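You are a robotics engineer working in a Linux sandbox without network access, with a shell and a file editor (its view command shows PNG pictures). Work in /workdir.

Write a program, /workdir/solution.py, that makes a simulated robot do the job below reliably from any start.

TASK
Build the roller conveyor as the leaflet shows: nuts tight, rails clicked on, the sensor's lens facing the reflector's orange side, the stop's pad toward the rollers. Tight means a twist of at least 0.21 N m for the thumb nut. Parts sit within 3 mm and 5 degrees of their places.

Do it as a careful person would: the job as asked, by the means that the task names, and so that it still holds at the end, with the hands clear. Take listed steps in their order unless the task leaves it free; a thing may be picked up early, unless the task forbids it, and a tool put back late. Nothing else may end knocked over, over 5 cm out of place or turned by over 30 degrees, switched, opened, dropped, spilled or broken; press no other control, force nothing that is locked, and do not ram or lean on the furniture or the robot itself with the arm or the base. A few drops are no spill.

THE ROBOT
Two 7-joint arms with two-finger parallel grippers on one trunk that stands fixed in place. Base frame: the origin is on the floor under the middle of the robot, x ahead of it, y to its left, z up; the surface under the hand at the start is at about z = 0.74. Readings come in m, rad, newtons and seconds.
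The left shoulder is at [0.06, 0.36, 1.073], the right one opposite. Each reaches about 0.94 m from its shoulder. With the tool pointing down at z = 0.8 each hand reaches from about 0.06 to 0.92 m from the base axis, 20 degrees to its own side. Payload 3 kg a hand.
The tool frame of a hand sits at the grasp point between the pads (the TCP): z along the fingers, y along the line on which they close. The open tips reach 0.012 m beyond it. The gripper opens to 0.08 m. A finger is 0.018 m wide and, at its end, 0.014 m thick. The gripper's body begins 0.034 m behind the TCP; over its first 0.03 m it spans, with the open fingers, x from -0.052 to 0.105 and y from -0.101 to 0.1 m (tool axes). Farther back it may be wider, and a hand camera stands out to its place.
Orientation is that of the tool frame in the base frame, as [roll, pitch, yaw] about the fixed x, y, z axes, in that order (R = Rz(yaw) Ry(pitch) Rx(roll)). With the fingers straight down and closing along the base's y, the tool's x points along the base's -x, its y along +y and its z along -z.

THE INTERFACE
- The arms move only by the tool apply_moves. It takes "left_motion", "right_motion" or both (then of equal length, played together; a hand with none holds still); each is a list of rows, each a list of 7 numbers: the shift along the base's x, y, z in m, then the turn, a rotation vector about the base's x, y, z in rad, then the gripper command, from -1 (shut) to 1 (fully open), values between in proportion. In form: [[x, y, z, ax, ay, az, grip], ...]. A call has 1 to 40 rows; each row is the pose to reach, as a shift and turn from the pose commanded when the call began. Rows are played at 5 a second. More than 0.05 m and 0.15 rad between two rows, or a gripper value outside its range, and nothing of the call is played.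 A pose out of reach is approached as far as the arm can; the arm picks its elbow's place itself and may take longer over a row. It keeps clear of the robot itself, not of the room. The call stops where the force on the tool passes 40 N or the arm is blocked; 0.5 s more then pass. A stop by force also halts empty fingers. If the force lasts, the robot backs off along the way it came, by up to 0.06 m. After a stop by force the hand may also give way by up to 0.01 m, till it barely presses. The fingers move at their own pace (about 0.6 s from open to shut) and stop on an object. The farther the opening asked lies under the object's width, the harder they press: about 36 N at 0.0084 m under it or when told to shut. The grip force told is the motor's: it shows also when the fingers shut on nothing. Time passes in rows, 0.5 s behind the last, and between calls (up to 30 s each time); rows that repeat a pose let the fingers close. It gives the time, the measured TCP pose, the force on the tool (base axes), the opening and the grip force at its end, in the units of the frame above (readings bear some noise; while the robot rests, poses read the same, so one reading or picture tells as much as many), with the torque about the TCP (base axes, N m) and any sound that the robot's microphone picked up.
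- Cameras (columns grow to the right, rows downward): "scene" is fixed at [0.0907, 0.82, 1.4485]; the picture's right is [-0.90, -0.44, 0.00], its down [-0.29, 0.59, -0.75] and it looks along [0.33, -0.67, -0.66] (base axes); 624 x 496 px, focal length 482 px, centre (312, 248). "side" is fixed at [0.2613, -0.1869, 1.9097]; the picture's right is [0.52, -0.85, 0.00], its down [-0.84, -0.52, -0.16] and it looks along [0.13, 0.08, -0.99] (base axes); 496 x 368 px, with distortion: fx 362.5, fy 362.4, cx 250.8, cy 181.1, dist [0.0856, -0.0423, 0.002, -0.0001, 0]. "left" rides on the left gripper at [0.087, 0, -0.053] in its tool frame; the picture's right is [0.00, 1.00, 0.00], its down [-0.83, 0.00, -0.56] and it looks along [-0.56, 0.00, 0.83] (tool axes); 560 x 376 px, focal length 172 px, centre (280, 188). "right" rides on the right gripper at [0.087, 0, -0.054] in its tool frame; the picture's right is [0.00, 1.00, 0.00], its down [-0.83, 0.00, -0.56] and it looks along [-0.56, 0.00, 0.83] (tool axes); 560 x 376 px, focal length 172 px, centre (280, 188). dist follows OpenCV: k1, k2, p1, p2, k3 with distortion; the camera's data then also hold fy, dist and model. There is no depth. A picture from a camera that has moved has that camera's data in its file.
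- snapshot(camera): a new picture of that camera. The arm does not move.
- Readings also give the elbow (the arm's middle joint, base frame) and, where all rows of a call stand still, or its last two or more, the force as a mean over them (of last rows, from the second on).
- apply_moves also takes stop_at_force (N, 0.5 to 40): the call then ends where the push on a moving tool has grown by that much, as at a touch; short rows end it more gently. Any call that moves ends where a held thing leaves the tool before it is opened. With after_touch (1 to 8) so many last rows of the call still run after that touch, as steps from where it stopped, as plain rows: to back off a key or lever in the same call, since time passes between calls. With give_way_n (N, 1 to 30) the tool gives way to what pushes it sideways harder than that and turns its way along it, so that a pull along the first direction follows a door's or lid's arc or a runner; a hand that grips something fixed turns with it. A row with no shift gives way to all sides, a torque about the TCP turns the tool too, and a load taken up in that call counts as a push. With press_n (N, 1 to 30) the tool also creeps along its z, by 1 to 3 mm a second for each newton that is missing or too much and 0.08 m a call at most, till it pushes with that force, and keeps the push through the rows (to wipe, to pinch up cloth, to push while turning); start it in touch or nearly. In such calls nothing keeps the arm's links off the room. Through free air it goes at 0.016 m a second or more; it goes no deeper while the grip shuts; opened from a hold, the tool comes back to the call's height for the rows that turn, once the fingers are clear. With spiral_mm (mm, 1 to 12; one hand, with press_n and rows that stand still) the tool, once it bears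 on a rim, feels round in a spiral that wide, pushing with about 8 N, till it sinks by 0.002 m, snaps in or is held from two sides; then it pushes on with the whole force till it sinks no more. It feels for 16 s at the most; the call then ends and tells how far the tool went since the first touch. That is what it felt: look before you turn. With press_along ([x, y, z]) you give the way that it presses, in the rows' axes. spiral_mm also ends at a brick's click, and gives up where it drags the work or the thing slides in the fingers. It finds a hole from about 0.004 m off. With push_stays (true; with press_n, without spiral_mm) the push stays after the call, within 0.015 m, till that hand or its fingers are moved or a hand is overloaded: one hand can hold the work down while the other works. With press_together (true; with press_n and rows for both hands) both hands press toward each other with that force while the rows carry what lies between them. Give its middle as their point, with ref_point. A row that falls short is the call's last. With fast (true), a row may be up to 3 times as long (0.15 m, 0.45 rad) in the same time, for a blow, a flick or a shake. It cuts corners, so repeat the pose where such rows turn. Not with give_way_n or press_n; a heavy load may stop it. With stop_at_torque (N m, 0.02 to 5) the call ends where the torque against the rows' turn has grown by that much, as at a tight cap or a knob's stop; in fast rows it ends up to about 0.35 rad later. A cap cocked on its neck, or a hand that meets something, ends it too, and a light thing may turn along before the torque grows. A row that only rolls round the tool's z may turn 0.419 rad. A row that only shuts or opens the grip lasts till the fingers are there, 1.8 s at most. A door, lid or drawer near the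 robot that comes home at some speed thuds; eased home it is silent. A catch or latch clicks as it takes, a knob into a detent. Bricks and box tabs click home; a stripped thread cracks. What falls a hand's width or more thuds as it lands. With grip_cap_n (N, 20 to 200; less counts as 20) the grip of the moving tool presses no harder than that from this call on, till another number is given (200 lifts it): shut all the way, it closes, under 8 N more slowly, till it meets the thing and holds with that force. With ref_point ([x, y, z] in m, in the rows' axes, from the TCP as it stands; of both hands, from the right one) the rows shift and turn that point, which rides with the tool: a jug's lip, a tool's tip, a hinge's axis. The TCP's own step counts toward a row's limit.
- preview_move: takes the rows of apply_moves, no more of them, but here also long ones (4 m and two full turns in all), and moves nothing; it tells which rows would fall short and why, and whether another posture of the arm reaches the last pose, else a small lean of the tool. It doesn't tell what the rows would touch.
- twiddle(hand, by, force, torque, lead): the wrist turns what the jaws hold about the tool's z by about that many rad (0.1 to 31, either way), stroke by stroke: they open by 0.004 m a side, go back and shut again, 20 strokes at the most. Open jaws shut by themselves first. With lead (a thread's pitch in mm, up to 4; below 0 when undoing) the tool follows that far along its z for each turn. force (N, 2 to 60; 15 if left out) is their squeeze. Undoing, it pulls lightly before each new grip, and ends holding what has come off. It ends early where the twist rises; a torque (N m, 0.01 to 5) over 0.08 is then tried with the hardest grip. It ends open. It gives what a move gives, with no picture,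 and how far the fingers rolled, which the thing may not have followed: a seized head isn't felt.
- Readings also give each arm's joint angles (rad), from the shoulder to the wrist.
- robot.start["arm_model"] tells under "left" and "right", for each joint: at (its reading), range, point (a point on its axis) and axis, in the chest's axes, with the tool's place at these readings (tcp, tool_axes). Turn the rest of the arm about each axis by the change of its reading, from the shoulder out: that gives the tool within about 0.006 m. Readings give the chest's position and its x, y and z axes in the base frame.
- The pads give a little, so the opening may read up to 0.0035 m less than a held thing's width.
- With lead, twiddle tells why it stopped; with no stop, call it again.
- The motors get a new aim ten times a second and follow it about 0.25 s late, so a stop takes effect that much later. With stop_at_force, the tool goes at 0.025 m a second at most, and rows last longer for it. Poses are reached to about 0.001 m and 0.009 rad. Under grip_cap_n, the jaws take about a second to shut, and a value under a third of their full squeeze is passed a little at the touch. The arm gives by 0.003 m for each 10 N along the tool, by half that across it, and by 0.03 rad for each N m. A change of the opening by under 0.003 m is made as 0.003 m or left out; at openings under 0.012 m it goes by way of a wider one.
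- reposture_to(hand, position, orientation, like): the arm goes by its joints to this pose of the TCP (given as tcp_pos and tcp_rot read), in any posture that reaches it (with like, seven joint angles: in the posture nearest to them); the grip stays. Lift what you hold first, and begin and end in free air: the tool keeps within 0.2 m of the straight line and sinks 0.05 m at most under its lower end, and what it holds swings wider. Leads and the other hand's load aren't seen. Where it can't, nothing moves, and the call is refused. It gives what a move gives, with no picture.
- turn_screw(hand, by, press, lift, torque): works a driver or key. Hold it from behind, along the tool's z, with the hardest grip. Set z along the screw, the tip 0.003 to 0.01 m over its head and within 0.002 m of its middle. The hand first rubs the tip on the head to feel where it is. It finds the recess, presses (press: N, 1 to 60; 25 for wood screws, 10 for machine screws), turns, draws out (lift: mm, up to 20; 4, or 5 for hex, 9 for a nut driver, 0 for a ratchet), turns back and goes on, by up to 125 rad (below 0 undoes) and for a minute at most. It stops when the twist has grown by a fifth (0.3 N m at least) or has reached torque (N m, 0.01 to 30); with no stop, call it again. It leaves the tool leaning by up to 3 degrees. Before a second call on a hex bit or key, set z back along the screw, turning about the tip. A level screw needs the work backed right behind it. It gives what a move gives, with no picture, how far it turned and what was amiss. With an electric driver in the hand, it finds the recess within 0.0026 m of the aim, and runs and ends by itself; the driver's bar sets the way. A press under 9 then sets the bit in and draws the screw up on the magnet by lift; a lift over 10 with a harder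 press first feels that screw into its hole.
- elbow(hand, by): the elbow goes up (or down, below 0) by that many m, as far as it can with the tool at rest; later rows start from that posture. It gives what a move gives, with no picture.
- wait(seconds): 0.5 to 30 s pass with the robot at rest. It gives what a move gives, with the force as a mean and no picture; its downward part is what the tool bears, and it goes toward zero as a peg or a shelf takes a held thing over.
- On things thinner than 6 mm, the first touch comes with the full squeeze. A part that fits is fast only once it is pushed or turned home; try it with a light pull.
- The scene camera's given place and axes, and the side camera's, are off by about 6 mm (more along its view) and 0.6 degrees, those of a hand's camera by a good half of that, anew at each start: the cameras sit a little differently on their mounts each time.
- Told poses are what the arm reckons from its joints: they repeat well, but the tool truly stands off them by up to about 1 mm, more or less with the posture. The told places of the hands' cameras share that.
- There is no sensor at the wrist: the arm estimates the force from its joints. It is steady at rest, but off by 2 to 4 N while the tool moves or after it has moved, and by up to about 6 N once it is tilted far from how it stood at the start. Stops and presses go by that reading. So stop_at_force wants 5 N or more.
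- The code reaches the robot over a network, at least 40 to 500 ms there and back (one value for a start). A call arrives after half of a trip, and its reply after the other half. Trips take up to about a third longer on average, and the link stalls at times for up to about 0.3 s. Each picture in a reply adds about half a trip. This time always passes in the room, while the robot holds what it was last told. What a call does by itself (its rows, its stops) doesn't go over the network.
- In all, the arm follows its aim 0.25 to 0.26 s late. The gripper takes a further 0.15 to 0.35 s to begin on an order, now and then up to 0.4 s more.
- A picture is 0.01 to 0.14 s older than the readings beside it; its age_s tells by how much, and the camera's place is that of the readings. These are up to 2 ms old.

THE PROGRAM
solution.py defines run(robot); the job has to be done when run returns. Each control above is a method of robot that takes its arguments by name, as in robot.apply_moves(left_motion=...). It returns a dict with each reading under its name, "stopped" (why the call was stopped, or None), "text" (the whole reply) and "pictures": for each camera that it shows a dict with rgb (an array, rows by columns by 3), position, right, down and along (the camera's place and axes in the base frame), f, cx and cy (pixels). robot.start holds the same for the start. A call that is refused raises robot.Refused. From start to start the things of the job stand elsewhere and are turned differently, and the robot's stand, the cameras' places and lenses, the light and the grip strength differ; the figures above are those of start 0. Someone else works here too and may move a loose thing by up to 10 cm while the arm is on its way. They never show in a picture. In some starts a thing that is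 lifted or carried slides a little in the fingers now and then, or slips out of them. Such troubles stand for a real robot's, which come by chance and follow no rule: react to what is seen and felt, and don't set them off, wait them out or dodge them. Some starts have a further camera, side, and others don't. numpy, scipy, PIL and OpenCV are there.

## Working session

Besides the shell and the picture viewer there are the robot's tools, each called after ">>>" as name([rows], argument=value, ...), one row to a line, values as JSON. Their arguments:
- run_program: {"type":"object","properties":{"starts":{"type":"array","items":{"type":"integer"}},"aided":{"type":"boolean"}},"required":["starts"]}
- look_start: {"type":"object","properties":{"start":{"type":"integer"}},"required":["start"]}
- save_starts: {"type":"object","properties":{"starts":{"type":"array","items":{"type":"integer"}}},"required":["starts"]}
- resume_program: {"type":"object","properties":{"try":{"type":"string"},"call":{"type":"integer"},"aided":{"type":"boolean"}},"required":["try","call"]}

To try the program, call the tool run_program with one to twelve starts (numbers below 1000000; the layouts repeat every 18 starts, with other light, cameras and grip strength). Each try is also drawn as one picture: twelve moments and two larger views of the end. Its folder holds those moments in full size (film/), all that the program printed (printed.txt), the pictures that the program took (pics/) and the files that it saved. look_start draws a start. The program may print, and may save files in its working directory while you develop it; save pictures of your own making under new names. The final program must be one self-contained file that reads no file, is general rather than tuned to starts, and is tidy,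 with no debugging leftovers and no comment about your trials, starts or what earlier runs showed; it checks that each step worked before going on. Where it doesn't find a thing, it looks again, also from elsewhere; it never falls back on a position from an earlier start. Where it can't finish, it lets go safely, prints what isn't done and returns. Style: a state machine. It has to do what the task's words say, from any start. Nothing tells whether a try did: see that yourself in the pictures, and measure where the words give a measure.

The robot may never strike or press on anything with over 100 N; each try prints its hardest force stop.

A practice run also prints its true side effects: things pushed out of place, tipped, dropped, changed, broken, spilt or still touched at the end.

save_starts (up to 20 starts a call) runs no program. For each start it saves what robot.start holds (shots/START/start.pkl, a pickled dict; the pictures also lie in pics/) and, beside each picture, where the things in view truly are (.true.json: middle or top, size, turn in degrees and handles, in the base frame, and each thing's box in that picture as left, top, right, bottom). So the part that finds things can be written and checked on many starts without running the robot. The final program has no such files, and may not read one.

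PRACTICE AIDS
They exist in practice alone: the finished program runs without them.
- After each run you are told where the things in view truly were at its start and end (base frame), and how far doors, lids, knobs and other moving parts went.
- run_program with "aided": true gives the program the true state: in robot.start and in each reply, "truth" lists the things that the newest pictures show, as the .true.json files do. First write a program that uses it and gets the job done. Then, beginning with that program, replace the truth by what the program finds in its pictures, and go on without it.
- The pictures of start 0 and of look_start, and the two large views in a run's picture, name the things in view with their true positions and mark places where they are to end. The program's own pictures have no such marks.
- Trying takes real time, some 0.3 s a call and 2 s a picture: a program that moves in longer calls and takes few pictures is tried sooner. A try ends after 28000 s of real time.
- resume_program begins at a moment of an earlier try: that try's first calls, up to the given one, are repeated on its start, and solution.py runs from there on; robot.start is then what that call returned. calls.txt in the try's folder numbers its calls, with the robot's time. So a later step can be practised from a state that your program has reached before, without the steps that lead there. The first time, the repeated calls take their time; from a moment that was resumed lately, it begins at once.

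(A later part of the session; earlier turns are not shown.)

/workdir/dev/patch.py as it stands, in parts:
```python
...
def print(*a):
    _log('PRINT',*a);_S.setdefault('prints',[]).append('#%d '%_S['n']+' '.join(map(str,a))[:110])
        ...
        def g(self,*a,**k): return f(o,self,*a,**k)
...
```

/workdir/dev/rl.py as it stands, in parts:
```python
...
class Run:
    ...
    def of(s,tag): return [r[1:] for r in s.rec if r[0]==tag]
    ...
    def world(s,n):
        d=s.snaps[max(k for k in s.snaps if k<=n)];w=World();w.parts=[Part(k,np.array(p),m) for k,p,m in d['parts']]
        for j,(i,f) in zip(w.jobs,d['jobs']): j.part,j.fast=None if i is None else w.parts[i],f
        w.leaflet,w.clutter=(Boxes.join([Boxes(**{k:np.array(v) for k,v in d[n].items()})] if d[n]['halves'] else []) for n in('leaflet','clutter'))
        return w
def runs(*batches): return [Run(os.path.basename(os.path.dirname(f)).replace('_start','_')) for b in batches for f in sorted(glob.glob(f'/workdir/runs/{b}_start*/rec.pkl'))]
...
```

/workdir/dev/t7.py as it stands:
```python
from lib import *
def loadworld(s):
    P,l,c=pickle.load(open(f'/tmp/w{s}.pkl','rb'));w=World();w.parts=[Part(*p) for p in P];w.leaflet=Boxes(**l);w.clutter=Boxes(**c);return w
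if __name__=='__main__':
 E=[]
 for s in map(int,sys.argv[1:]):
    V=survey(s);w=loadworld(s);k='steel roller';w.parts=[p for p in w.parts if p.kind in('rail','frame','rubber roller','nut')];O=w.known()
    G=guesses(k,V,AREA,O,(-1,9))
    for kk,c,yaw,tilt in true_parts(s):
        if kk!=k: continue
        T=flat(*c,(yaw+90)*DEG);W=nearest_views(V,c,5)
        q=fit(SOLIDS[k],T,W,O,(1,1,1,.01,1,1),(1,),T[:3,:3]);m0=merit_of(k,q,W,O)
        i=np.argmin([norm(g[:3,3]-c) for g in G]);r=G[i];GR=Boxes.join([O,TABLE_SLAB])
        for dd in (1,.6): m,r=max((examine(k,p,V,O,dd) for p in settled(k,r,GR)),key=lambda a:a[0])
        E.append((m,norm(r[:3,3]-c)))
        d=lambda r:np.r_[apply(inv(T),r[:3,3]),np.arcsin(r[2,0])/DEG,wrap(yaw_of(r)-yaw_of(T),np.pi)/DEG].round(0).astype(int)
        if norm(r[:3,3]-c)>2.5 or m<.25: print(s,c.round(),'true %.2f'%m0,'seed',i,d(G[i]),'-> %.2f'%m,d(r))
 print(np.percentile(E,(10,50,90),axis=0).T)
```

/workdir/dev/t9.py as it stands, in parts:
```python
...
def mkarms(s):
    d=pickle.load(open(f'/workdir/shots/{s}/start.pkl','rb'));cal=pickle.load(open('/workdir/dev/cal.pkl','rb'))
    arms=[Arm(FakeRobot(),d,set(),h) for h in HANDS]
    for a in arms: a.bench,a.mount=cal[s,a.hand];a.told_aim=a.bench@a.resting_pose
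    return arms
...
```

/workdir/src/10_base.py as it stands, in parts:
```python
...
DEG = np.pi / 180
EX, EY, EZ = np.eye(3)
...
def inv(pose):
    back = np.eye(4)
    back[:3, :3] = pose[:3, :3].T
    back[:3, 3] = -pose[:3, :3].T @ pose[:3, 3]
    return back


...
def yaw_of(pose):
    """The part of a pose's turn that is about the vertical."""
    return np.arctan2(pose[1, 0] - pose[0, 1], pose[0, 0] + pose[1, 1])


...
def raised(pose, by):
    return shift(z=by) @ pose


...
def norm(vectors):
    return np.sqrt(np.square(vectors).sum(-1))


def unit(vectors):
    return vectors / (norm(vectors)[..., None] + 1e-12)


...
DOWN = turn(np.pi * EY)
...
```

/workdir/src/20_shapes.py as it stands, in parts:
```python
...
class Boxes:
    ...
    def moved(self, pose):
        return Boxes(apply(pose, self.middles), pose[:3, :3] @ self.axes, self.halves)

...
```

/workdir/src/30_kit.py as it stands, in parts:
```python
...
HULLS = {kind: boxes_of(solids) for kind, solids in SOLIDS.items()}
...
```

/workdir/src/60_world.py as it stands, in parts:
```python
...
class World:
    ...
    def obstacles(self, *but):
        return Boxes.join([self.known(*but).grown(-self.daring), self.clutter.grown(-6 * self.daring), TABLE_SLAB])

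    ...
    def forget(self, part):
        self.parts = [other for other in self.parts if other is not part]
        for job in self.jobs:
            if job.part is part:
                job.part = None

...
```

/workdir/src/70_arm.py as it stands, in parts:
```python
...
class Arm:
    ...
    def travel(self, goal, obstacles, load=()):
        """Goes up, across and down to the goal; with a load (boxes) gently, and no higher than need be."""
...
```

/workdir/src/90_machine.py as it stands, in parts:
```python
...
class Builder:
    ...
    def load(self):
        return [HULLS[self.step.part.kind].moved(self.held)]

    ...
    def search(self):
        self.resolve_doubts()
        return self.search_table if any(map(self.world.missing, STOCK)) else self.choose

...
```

View /workdir/runs/028_start36/film.png

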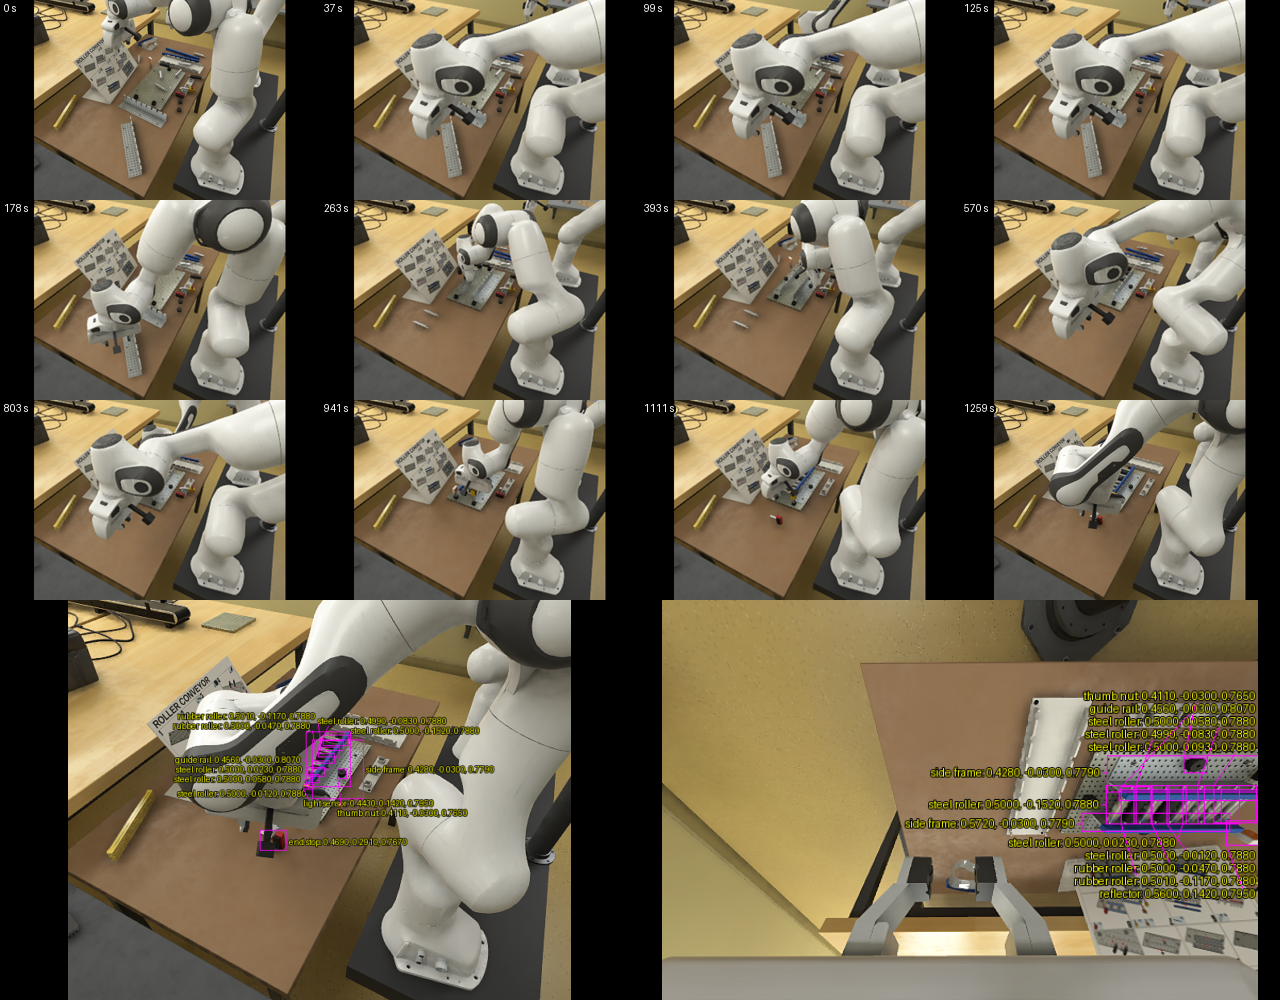

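```bash
cd /workdir/dev; cat > d.py <<'EOF'
from rl import *
r=Run('028_36')
d=pickle.load(open('/workdir/shots/0/start.pkl','rb'))
for k,v in d['arm_model']['left'].items(): print(k,np.array(v).round(3).tolist())
for n,h,j,p,e in r.of('joints'):
    if 459<n<476 or 486<n<495: print(n,h,np.array(j),p[:3,3].round(),p[:3,2],np.array(e))
EOF
python3 d.py; sed -n '461,463p;468,473p' ../runs/028_start36/calls.txt | cut -c1-260
```

```text
at [0.319, 0.093, 0.098, 1.987, -0.01, 1.063, 0.422]
range [[-2.862, 2.862], [-1.728, 1.728], [-2.862, 2.862], [0.105, 3.037], [-2.862, 2.862], [-0.576, 3.124], [-3.648, 2.077]]
point [[0.06, 0.36, 0.0], [0.06, 0.36, 0.0], [0.088, 0.351, 0.315], [0.163, 0.317, 0.307], [0.506, 0.164, 0.192], [0.506, 0.164, 0.192], [0.586, 0.128, 0.085]]
axis [[0.0, 0.0, -1.0], [0.314, 0.95, 0.0], [-0.088, 0.029, -0.996], [0.405, 0.914, -0.009], [-0.797, 0.358, 0.487], [0.41, 0.912, -0.0], [0.001, -0.0, 1.0]]
461 972.3 s preview_move
462 972.5 s preview_move
463 977.9 s apply_moves
468 985.9 s snapshot
469 987.1 s apply_moves
470 987.9 s apply_moves
471 989.0 s apply_moves
472 989.8 s apply_moves
473 991.8 s apply_movesTraceback (most recent call last):
  File "/workdir/dev/d.py", line 4, in <module>
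    for k,v in d['arm_model']['left'].items(): print(k,np.array(v).round(3).tolist())
                                                       ~~~~~~~~~~~~~~~~~^^^
numpy._core._exceptions._UFuncOutputCastingError: Cannot cast ufunc 'multiply' output from dtype('float64') to dtype('bool') with casting rule 'same_kind'
```

```bash
cd /workdir/dev; cat > d.py <<'EOF'
from rl import *
r=Run('028_36')
d=pickle.load(open('/workdir/shots/0/start.pkl','rb'))
print({k:v for k,v in d['arm_model']['left'].items() if k not in('at','range','point','axis')})
for n,h,j,p,e in r.of('joints'):
    if 459<n<476 or 486<n<495: print(n,h,np.array(j),p[:3,3].round(),p[:3,2],np.array(e))
J=np.array([j for r in runs('027','028') for n,h,j,p,e in r.of('joints')])
print(np.percentile(J,[0,.2,1,50,99,99.8,100],axis=0))
EOF
python3 d.py
```

```text
{'slides': [False, False, False, False, False, False, False], 'tcp': [0.586, 0.1284, -0.0151], 'tool_axes': [[-1.0, 0.0002, 0.0009], [0.0002, 1.0, 0.0002], [-0.0009, 0.0002, -1.0]]}
463 left [ 0.19  0.02 -0.12  2.68  0.01  0.48 -2.72] [466. 332. 864.] [-0.04  0.   -1.  ] [0.15 0.35 1.39]
464 left [ 0.18 -0.02 -0.13  2.77 -0.04  0.31 -3.05] [465. 337. 870.] [ 0.09  0.   -1.  ] [0.14 0.36 1.39]
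466 left [ 2.54 -0.21 -2.37  2.85 -2.86  0.85 -0.21] [441. 292. 816.] [ 0.82  0.01 -0.57] [0.19 0.38 1.37]
467 left [ 2.78 -0.2  -2.58  2.87 -2.86  0.93 -0.15] [440. 290. 815.] [ 0.85  0.   -0.53] [0.2  0.36 1.37]
469 left [ 2.85 -0.21 -2.64  2.88 -2.86  1.   -0.12] [439. 291. 812.] [ 0.87  0.01 -0.5 ] [0.2  0.36 1.37]
470 left [ 2.85 -0.21 -2.64  2.88 -2.86  1.   -0.12] [439. 291. 812.] [ 0.86  0.01 -0.5 ] [0.2  0.36 1.37]
471 left [ 2.85 -0.22 -2.64  2.88 -2.85  1.01 -0.13] [439. 290. 812.] [ 0.87  0.01 -0.49] [0.2  0.36 1.37]
472 left [ 2.85 -0.22 -2.64  2.88 -2.85  1.01 -0.13] [439. 290. 812.] [ 0.87  0.01 -0.49] [0.2  0.36 1.37]
473 left [ 2.61 -0.11 -2.38  2.9  -2.84  0.92 -0.13] [439. 290. 837.] [ 0.87  0.01 -0.49] [0.17 0.36 1.38]
474 left [ 2.4   0.14 -2.03  2.64  0.22  0.54 -0.17] [466. 221. 909.] [ 0.03  0.   -1.  ] [0.1  0.3  1.39]
475 left [ 2.29  0.1  -1.94  2.54  0.19  0.73  0.19] [470. 213. 918.] [-0.09 -0.01 -1.  ] [0.12 0.31 1.39]
487 left [ 0.86 -0.12 -0.89  2.78 -0.27  0.37 -2.67] [457. 350. 882.] [ 0.08  0.01 -1.  ] [0.12 0.39 1.39]
488 left [ 0.97 -0.02 -0.93  2.77 -0.08  0.3  -3.02] [465. 338. 868.] [ 0.09  0.   -1.  ] [0.14 0.36 1.39]
490 left [ 2.68 -0.21 -2.48  2.9  -2.86  1.   -0.17] [434. 290. 816.] [ 0.87  0.01 -0.5 ] [0.2  0.37 1.37]
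492 left [ 2.85 -0.21 -2.63  2.9  -2.86  1.02 -0.13] [434. 290. 812.] [ 0.87  0.01 -0.5 ] [0.2  0.36 1.37]
493 left [ 2.85 -0.23 -2.63  2.9  -2.86  1.03 -0.13] [432. 290. 808.] [ 0.87  0.01 -0.5 ] [0.21 0.36 1.36]
494 left [ 2.6  -0.12 -2.38  2.92 -2.84  0.94 -0.13] [433. 290. 833.] [ 0.87  0.01 -0.5 ] [0.17 0.36 1.38]
[[-2.59 -1.52 -2.64  0.84 -2.87 -0.57 -3.65]
 [-2.57 -1.12 -2.64  0.88 -2.86 -0.09 -3.64]
 [-1.56 -0.83 -2.38  0.96 -2.35  0.04 -3.02]
 [ 0.17  0.56  0.15  2.05 -0.15  0.67 -0.15]
 [ 2.62  1.2   1.89  2.9   0.89  1.46  1.63]
 [ 2.85  1.29  2.3   2.93  1.47  1.58  1.88]
 [ 2.86  1.47  2.34  2.95  2.2   1.89  2.07]]
```

```bash
cd /workdir/dev; cat > t43.py <<'EOF'
import re,glob
for f in sorted(glob.glob('/workdir/runs/0[12]*/log.txt')):
    L=open(f).read().split('\n')
    for i,l in enumerate(L):
        if 'STOP' in l and 'held thing left' in l:
            h=next(x for x in L[i::-1] if x.startswith('=='));g=next(x for x in L[i::-1] if 'grip w' in x)
            s=next((x for x in L[i:] if 'sight' in x),'')
            m=re.search(r'terr(\[[^]]*\]) yaw\S+ (tilt\d+)',s)
            print(f.split('/')[3][:3]+'_'+f.split('/')[3][9:],h.split('|')[1].split('[')[0],g.split()[1],re.search(r'#\d+',l)[0],re.search(r'row \d+',l)[0],re.sub(' +',' ',l[l.rindex('['):]),re.sub(' +',' ',m[1]) if m else '',m[2] if m else '',re.search(r'heard \w+',l)[0])
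EOF
python3 t43.py; ls ../runs/028_start34/film; grep -n "^41[0-4] " ../runs/028_start34/calls.txt
```

```text
015_9  steel roller ASIDE left  w18.7 #66 row 4 [-57. -7.7 75.8] y-0.7 t0.0 [-3.1 -0.7 58.1] tilt6 heard None
015_9  frame fit left  w3.7 #97 row 4 [ 26.3 350.6 108.2] y8.0 t0.5 [-0.7 4.8 77.2] tilt0 heard None
016_12  steel roller ASIDE right  w18.9 #72 row 25 [ 32.3 -58.7 60.2] y22.6 t6.4 [ 0.3 -1.2 -0.3] tilt4 heard thud
016_12  steel roller ASIDE right  w18.9 #103 row 9 [ 52.2 -205.2 117. ] y8.0 t0.8 [216.3 94.1 -0.1] tilt0 heard None
016_12  steel roller ASIDE right  w18.7 #121 row 6 [ 50.2 -57.6 116.9] y23.0 t0.0 [-52. -14.3 99.2] tilt41 heard None
016_5  steel roller ASIDE left  w18.9 #71 row 16 [ 85.2 468.3 117.2] y-1.9 t0.1 [-1.7 0. 0.2] tilt0 heard thud
016_5  reflector fit left  w33.3 #410 row 4 [-191.5 94.9 146. ] y-0.9 t0.2 [369.4 10.2 847.9] tilt90 heard None
016_9  frame fit left  w3.7 #73 row 4 [ 28.6 350.1 105. ] y8.2 t0.7 [ 0.9 -0.4 -0.6] tilt0 heard None
017_10  rubber roller ASIDE right  w18.8 #55 row 12 [ 135.4 -229.2 50. ] y51.9 t0.5 [1.1 1.1 0.7] tilt26 heard None
017_5  frame fit left  w3.8 #86 row 9 [ -9.7 270.3 93.1] y-27.2 t0.9 [-0.1 -0.1 0. ] tilt0 heard None
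017_5  nut fit left  w26.9 #132 row 20 [ 9.8 42.7 91.9] y-11.7 t0.2 [-24.4 88.2 73.3] tilt90 heard None
018_1  steel roller fit right  w18.9 #327 row 5 [ 174.3 -301. 47.4] y91.6 t0.9 [-1.3 -0.7 0.5] tilt0 heard None
018_1  rail fit right  w11.1 #432 row 17 [ -49.2 -222.2 104.6] y43.3 t0.2 [-8.4 -3.5 25.7] tilt90 heard None
018_3  rubber roller fit right  w18.6 #212 row 25 [-15.2 -65.9 89.6] y-6.8 t0.1 [-30.9 10.4 74.2] tilt127 heard None
020_18  rubber roller fit right  w73.8 #207 row 6 [ 51.1 -188.2 75.2] y94.4 t0.3 [2.3 0.3 0.2] tilt0 heard None
020_18  steel roller fit left  w18.9 #276 row 5 [110.3 311.5 26.4] y-0.3 t1.2 [ -3.4 -34.9 22.6] tilt97 heard None
020_18  steel roller fit right  w18.5 #339 row 13 [ 26.4 -317.4 53.2] y-0.6 t0.3 [ 10.4 -38.1 0.6] tilt0 heard None
020_23  steel roller ASIDE left  w18.6 #77 row 28 [-121.1 485.2 32.7] y0.0 t0.3 [ 2.1 -6.9 29.8] tilt13 heard None
020_23  frame fit left  w3.8 #112 row 15 [36.5 44.2 77.7] y-73.2 t7.9 [ 3.9 -33.1 35.7] tilt5 heard None
020_23  steel roller fit right  w74.0 #351 row 3 [ 4.3 -128.4 62.6] y90.9 t1.9 [-62.4 200.7 -0.1] tilt0 heard None
020_23  rail fit right  w11.1 #387 row 5 [-138.5 -203.4 45.3] y-1.6 t1.2 [ -86.8 -205.2 -18.7] tilt0 heard None
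022_24  steel roller ASIDE left  w18.9 #77 row 9 [ 67.8 182.3 72.6] y-96.8 t0.5 [ 0.1 -0.6 -0.1] tilt4 heard None
022_24  steel roller fit left  w18.9 #250 row 5 [ 15.6 496.4 22.7] y0.3 t0.2 [ -5.5 -62.8 19.6] tilt30 heard None
022_24  steel roller fit left  w18.9 #266 row 12 [ 8.7 363.2 40.6] y0.5 t0.5 [ -9.5 -47.5 38. ] tilt29 heard None
022_24  steel roller fit left  w18.9 #312 row 10 [ 77.9 195.6 81.8] y51.0 t4.3 [80.1 68.3 41.3] tilt90 heard None
022_28  stop ASIDE left  w53.6 #178 row 10 [-124.6 21.5 78.5] y-167.9 t0.0 [0.4 0.3 0.1] tilt0 heard None
027_31  frame fit left  w3.9 #125 row 19 [-41.3 8.1 78.5] y-92.6 t0.2 [ 0.1 -0. 0.5] tilt0 heard None
027_47  steel roller fit left  w19.0 #246 row 17 [ 13.6 218.6 59.8] y-0.0 t7.2 [ 5.7 -60.2 58.3] tilt95 heard None
028_33  stop fit left  w53.5 #412 row 13 [-106. -130.4 87. ] y-172.3 t0.6 [10.2 53.6 55.3] tilt131 heard None
028_34  nut fit left  w26.5 #158 row 19 [88.9 -0.3 81.3] y-0.1 t0.3 [ 0.5 -0.6 -0.1] tilt4 heard None
028_34  sensor fit left  w30.5 #412 row 25 [-57. 172.3 112.1] y-89.8 t0.2 [ 72.1 -347.7 822.1] tilt90 heard thud
028_35  rubber roller fit right  w18.9 #234 row 5 [-130.9 -273.3 50.8] y95.7 t1.3 [-2.7 0.8 0.2] tilt94 heard None
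028_36  steel roller fit right  w18.9 #276 row 9 [ -54.9 -208.8 69.7] y9.2 t0.4 [-13.5 -29.5 51.7] tilt37 heard None
00_0s.png
01_42s.png
02_69s.png
03_142s.png
04_179s.png
05_265s.png
06_344s.png
07_509s.png
08_639s.png
09_880s.png
10_1028s.png
11_1159s.png
410:410 947.3 s apply_moves
411:411 949.3 s apply_moves
412:412 954.9 s apply_moves
413:413 957.1 s apply_moves
414:414 960.6 s apply_moves
```

```bash
cd /workdir/dev; cat > d.py <<'EOF'
from rl import *
from t9 import mkarms
r=Run('028_34');w=r.world(403);a=mkarms(16)[0];a.bench,a.mount=r.cal['left']
J={n:(j,p) for n,h,j,p,e in r.of('joints')}
a.told_aim=J[411][1];a.opening=0;a.readings['left_grip_width']=.0305
s=next(p for p in w.parts if p.kind=='sensor');w.forget(s);held=inv(a.aim)@s.pose
a.follow=lambda poses:[print(i+1,p[:3,3].round(),(yaw_of(p@DOWN)/DEG).round()) for i,p in enumerate(poses)]
a.travel(raised(w.jobs[-2].seat@inv(held),30),w.obstacles(),[HULLS['sensor'].moved(held)])
print([ (t['name'],t['centre']) for t in r.v[415][5] if 'sensor' in t['name']],[ (t['name'],t['centre']) for t in r.v[419][5] if 'sensor' in t['name']])
EOF
python3 d.py
```

```text
1 [-129. -163.   68.] -145.0
2 [-129. -163.   78.] -145.0
3 [-129. -163.   89.] -145.0
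4 [-129. -163.   89.] -145.0
5 [-124. -141.   92.] -141.0
6 [-119. -119.   92.] -138.0
7 [-114.  -96.   92.] -134.0
8 [-110.  -74.   92.] -130.0
9 [-105.  -52.  104.] -127.0
10 [-100.  -29.  108.] -123.0
11 [-95.  -7. 111.] -120.0
12 [-90.  15. 114.] -116.0
13 [-86.  38. 114.] -112.0
14 [-81.  60. 114.] -109.0
15 [-76.  82. 123.] -105.0
16 [-74.  94. 134.] -103.0
17 [-71. 105. 146.] -102.0
18 [-67. 127. 149.] -98.0
19 [-62. 149. 152.] -94.0
20 [-57. 172. 155.] -91.0
21 [-57. 172. 155.] -91.0
22 [-57. 172. 141.] -91.0
23 [-57. 172. 127.] -91.0
24 [-57. 172. 113.] -91.0
25 [-57. 172.  99.] -91.0
[('light sensor', [0.418, 0.643, 0.015])] [('light sensor', [0.418, 0.643, 0.015])]
```

View /workdir/runs/028_start34/film/10_1028s.png

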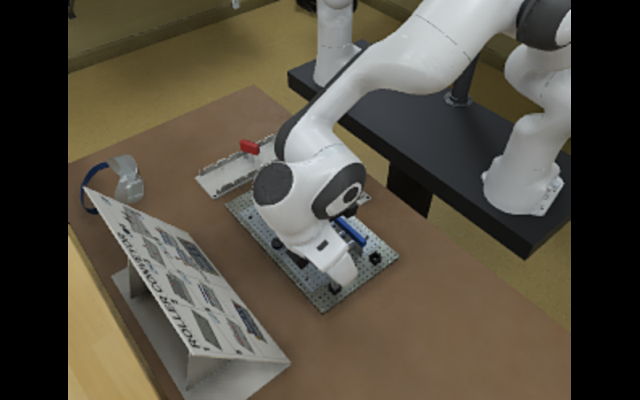

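```bash
cd /workdir/dev; cat > t44.py <<'EOF'
from rl import *
def bend(S,p):
    t=p[:3,2];b=p[:3,3]-207*t-S;er=unit(b*(1,1,0));al=np.arctan2(t@er,-t[2])
    r,z=norm(b[:2])-88*np.cos(al),b[2]-88*np.sin(al);d=np.hypot(r,z)
    f=np.arctan2(z,r)-np.arccos(np.clip((392.8**2+d*d-326.6**2)/(2*392.8*d),-1,1))-12.1*DEG
    return (np.pi/2+f-al)/DEG,np.arcsin(t@np.cross(EZ,er))/DEG
D=[]
for r in runs('023','024','025','026','027','028'):
    for n,h,j,p,e in r.of('joints'):
        D.append((*bend(np.array([60,360 if h=='left' else -360,1073]),p),j[4],j[5],j[0],p[2,3],int(r.name.replace('_','')),n))
D=np.array(D);print(len(D))
for lo,hi in zip((-120,-60,-40,-30,-20,-10,-5,0,5,10,20,40),(-60,-40,-30,-20,-10,-5,0,5,10,20,40,150)):
    for sl,sh in((0,6),(6,25),(25,90)):
        m=(D[:,0]>=lo)&(D[:,0]<hi)&(abs(D[:,1])>=sl)&(abs(D[:,1])<sh)
        if m.any(): print(lo,hi,'side',sl,m.sum(),'|j5|',np.percentile(abs(D[m,2]),[50,90,100]),'j6',np.percentile(D[m,3],[0,50,100]),'|j1|max %.1f'%abs(D[m,4]).max(),'low',(D[m,5]<850).sum())
EOF
python3 t44.py
```

```text
4218
-120 -60 side 6 36 |j5| [2.86 2.86 2.87] j6 [0.53 1.   1.06] |j1|max 2.9 low 35
-40 -30 side 6 3 |j5| [2.37 2.37 2.38] j6 [0.21 0.21 0.35] |j1|max 1.0 low 3
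-40 -30 side 25 11 |j5| [0.38 2.2  2.3 ] j6 [-0.2  -0.14  0.4 ] |j1|max 2.6 low 8
-30 -20 side 0 9 |j5| [2.11 2.17 2.17] j6 [0.41 0.53 0.56] |j1|max 1.9 low 6
-30 -20 side 6 6 |j5| [2.17 2.27 2.29] j6 [0.11 0.24 0.53] |j1|max 1.9 low 3
-30 -20 side 25 1 |j5| [2.11 2.11 2.11] j6 [0.36 0.36 0.36] |j1|max 1.0 low 0
-20 -10 side 6 3 |j5| [1.91 1.91 1.91] j6 [0.21 0.44 0.44] |j1|max 0.5 low 3
-20 -10 side 25 8 |j5| [0.76 1.01 1.06] j6 [-0.16 -0.08  0.04] |j1|max 2.0 low 8
-10 -5 side 0 2 |j5| [0.24 0.24 0.24] j6 [-0.12 -0.12 -0.12] |j1|max 0.0 low 2
-10 -5 side 6 3 |j5| [1.07 1.3  1.36] j6 [-0.12 -0.09  0.17] |j1|max 0.4 low 3
-10 -5 side 25 6 |j5| [0.77 1.47 1.47] j6 [-0.05  0.05  0.54] |j1|max 2.1 low 2
-5 0 side 0 12 |j5| [0.72 1.03 1.03] j6 [-0.01 -0.    0.08] |j1|max 0.6 low 12
-5 0 side 6 5 |j5| [1.12 1.13 1.14] j6 [0.04 0.09 0.14] |j1|max 0.3 low 5
-5 0 side 25 4 |j5| [1.47 1.48 1.48] j6 [0.57 0.57 0.57] |j1|max 0.4 low 0
0 5 side 0 35 |j5| [0.3  1.07 1.24] j6 [0.   0.06 0.25] |j1|max 0.6 low 35
0 5 side 6 7 |j5| [0.25 0.74 0.84] j6 [0.01 0.06 0.12] |j1|max 0.3 low 5
0 5 side 25 2 |j5| [1.14 1.14 1.15] j6 [0.35 0.35 0.35] |j1|max 0.5 low 2
5 10 side 0 80 |j5| [0.41 0.92 1.03] j6 [0.1  0.16 0.32] |j1|max 0.7 low 80
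5 10 side 6 13 |j5| [0.7  0.93 0.94] j6 [0.11 0.19 0.3 ] |j1|max 1.2 low 8
5 10 side 25 12 |j5| [1.17 1.2  1.22] j6 [0.21 0.55 0.67] |j1|max 2.5 low 1
10 20 side 0 416 |j5| [0.26 0.52 1.2 ] j6 [0.18 0.3  0.76] |j1|max 2.3 low 398
10 20 side 6 38 |j5| [0.47 0.87 0.92] j6 [0.24 0.36 0.5 ] |j1|max 1.1 low 21
10 20 side 25 13 |j5| [1.11 1.22 1.23] j6 [0.36 0.59 0.67] |j1|max 2.1 low 8
20 40 side 0 1498 |j5| [0.21 0.6  2.85] j6 [-0.57  0.57  1.49] |j1|max 2.5 low 1081
20 40 side 6 207 |j5| [0.25 0.55 0.89] j6 [0.36 0.57 0.81] |j1|max 1.7 low 165
20 40 side 25 15 |j5| [1.   1.3  1.38] j6 [0.46 0.87 1.39] |j1|max 1.8 low 2
40 150 side 0 1431 |j5| [0.2  0.55 1.62] j6 [0.7  0.96 1.69] |j1|max 2.9 low 573
40 150 side 6 337 |j5| [0.18 0.56 0.77] j6 [0.7  1.12 1.89] |j1|max 1.8 low 119
40 150 side 25 5 |j5| [0.64 1.34 1.34] j6 [1.03 1.2  1.41] |j1|max 0.5 low 2
```

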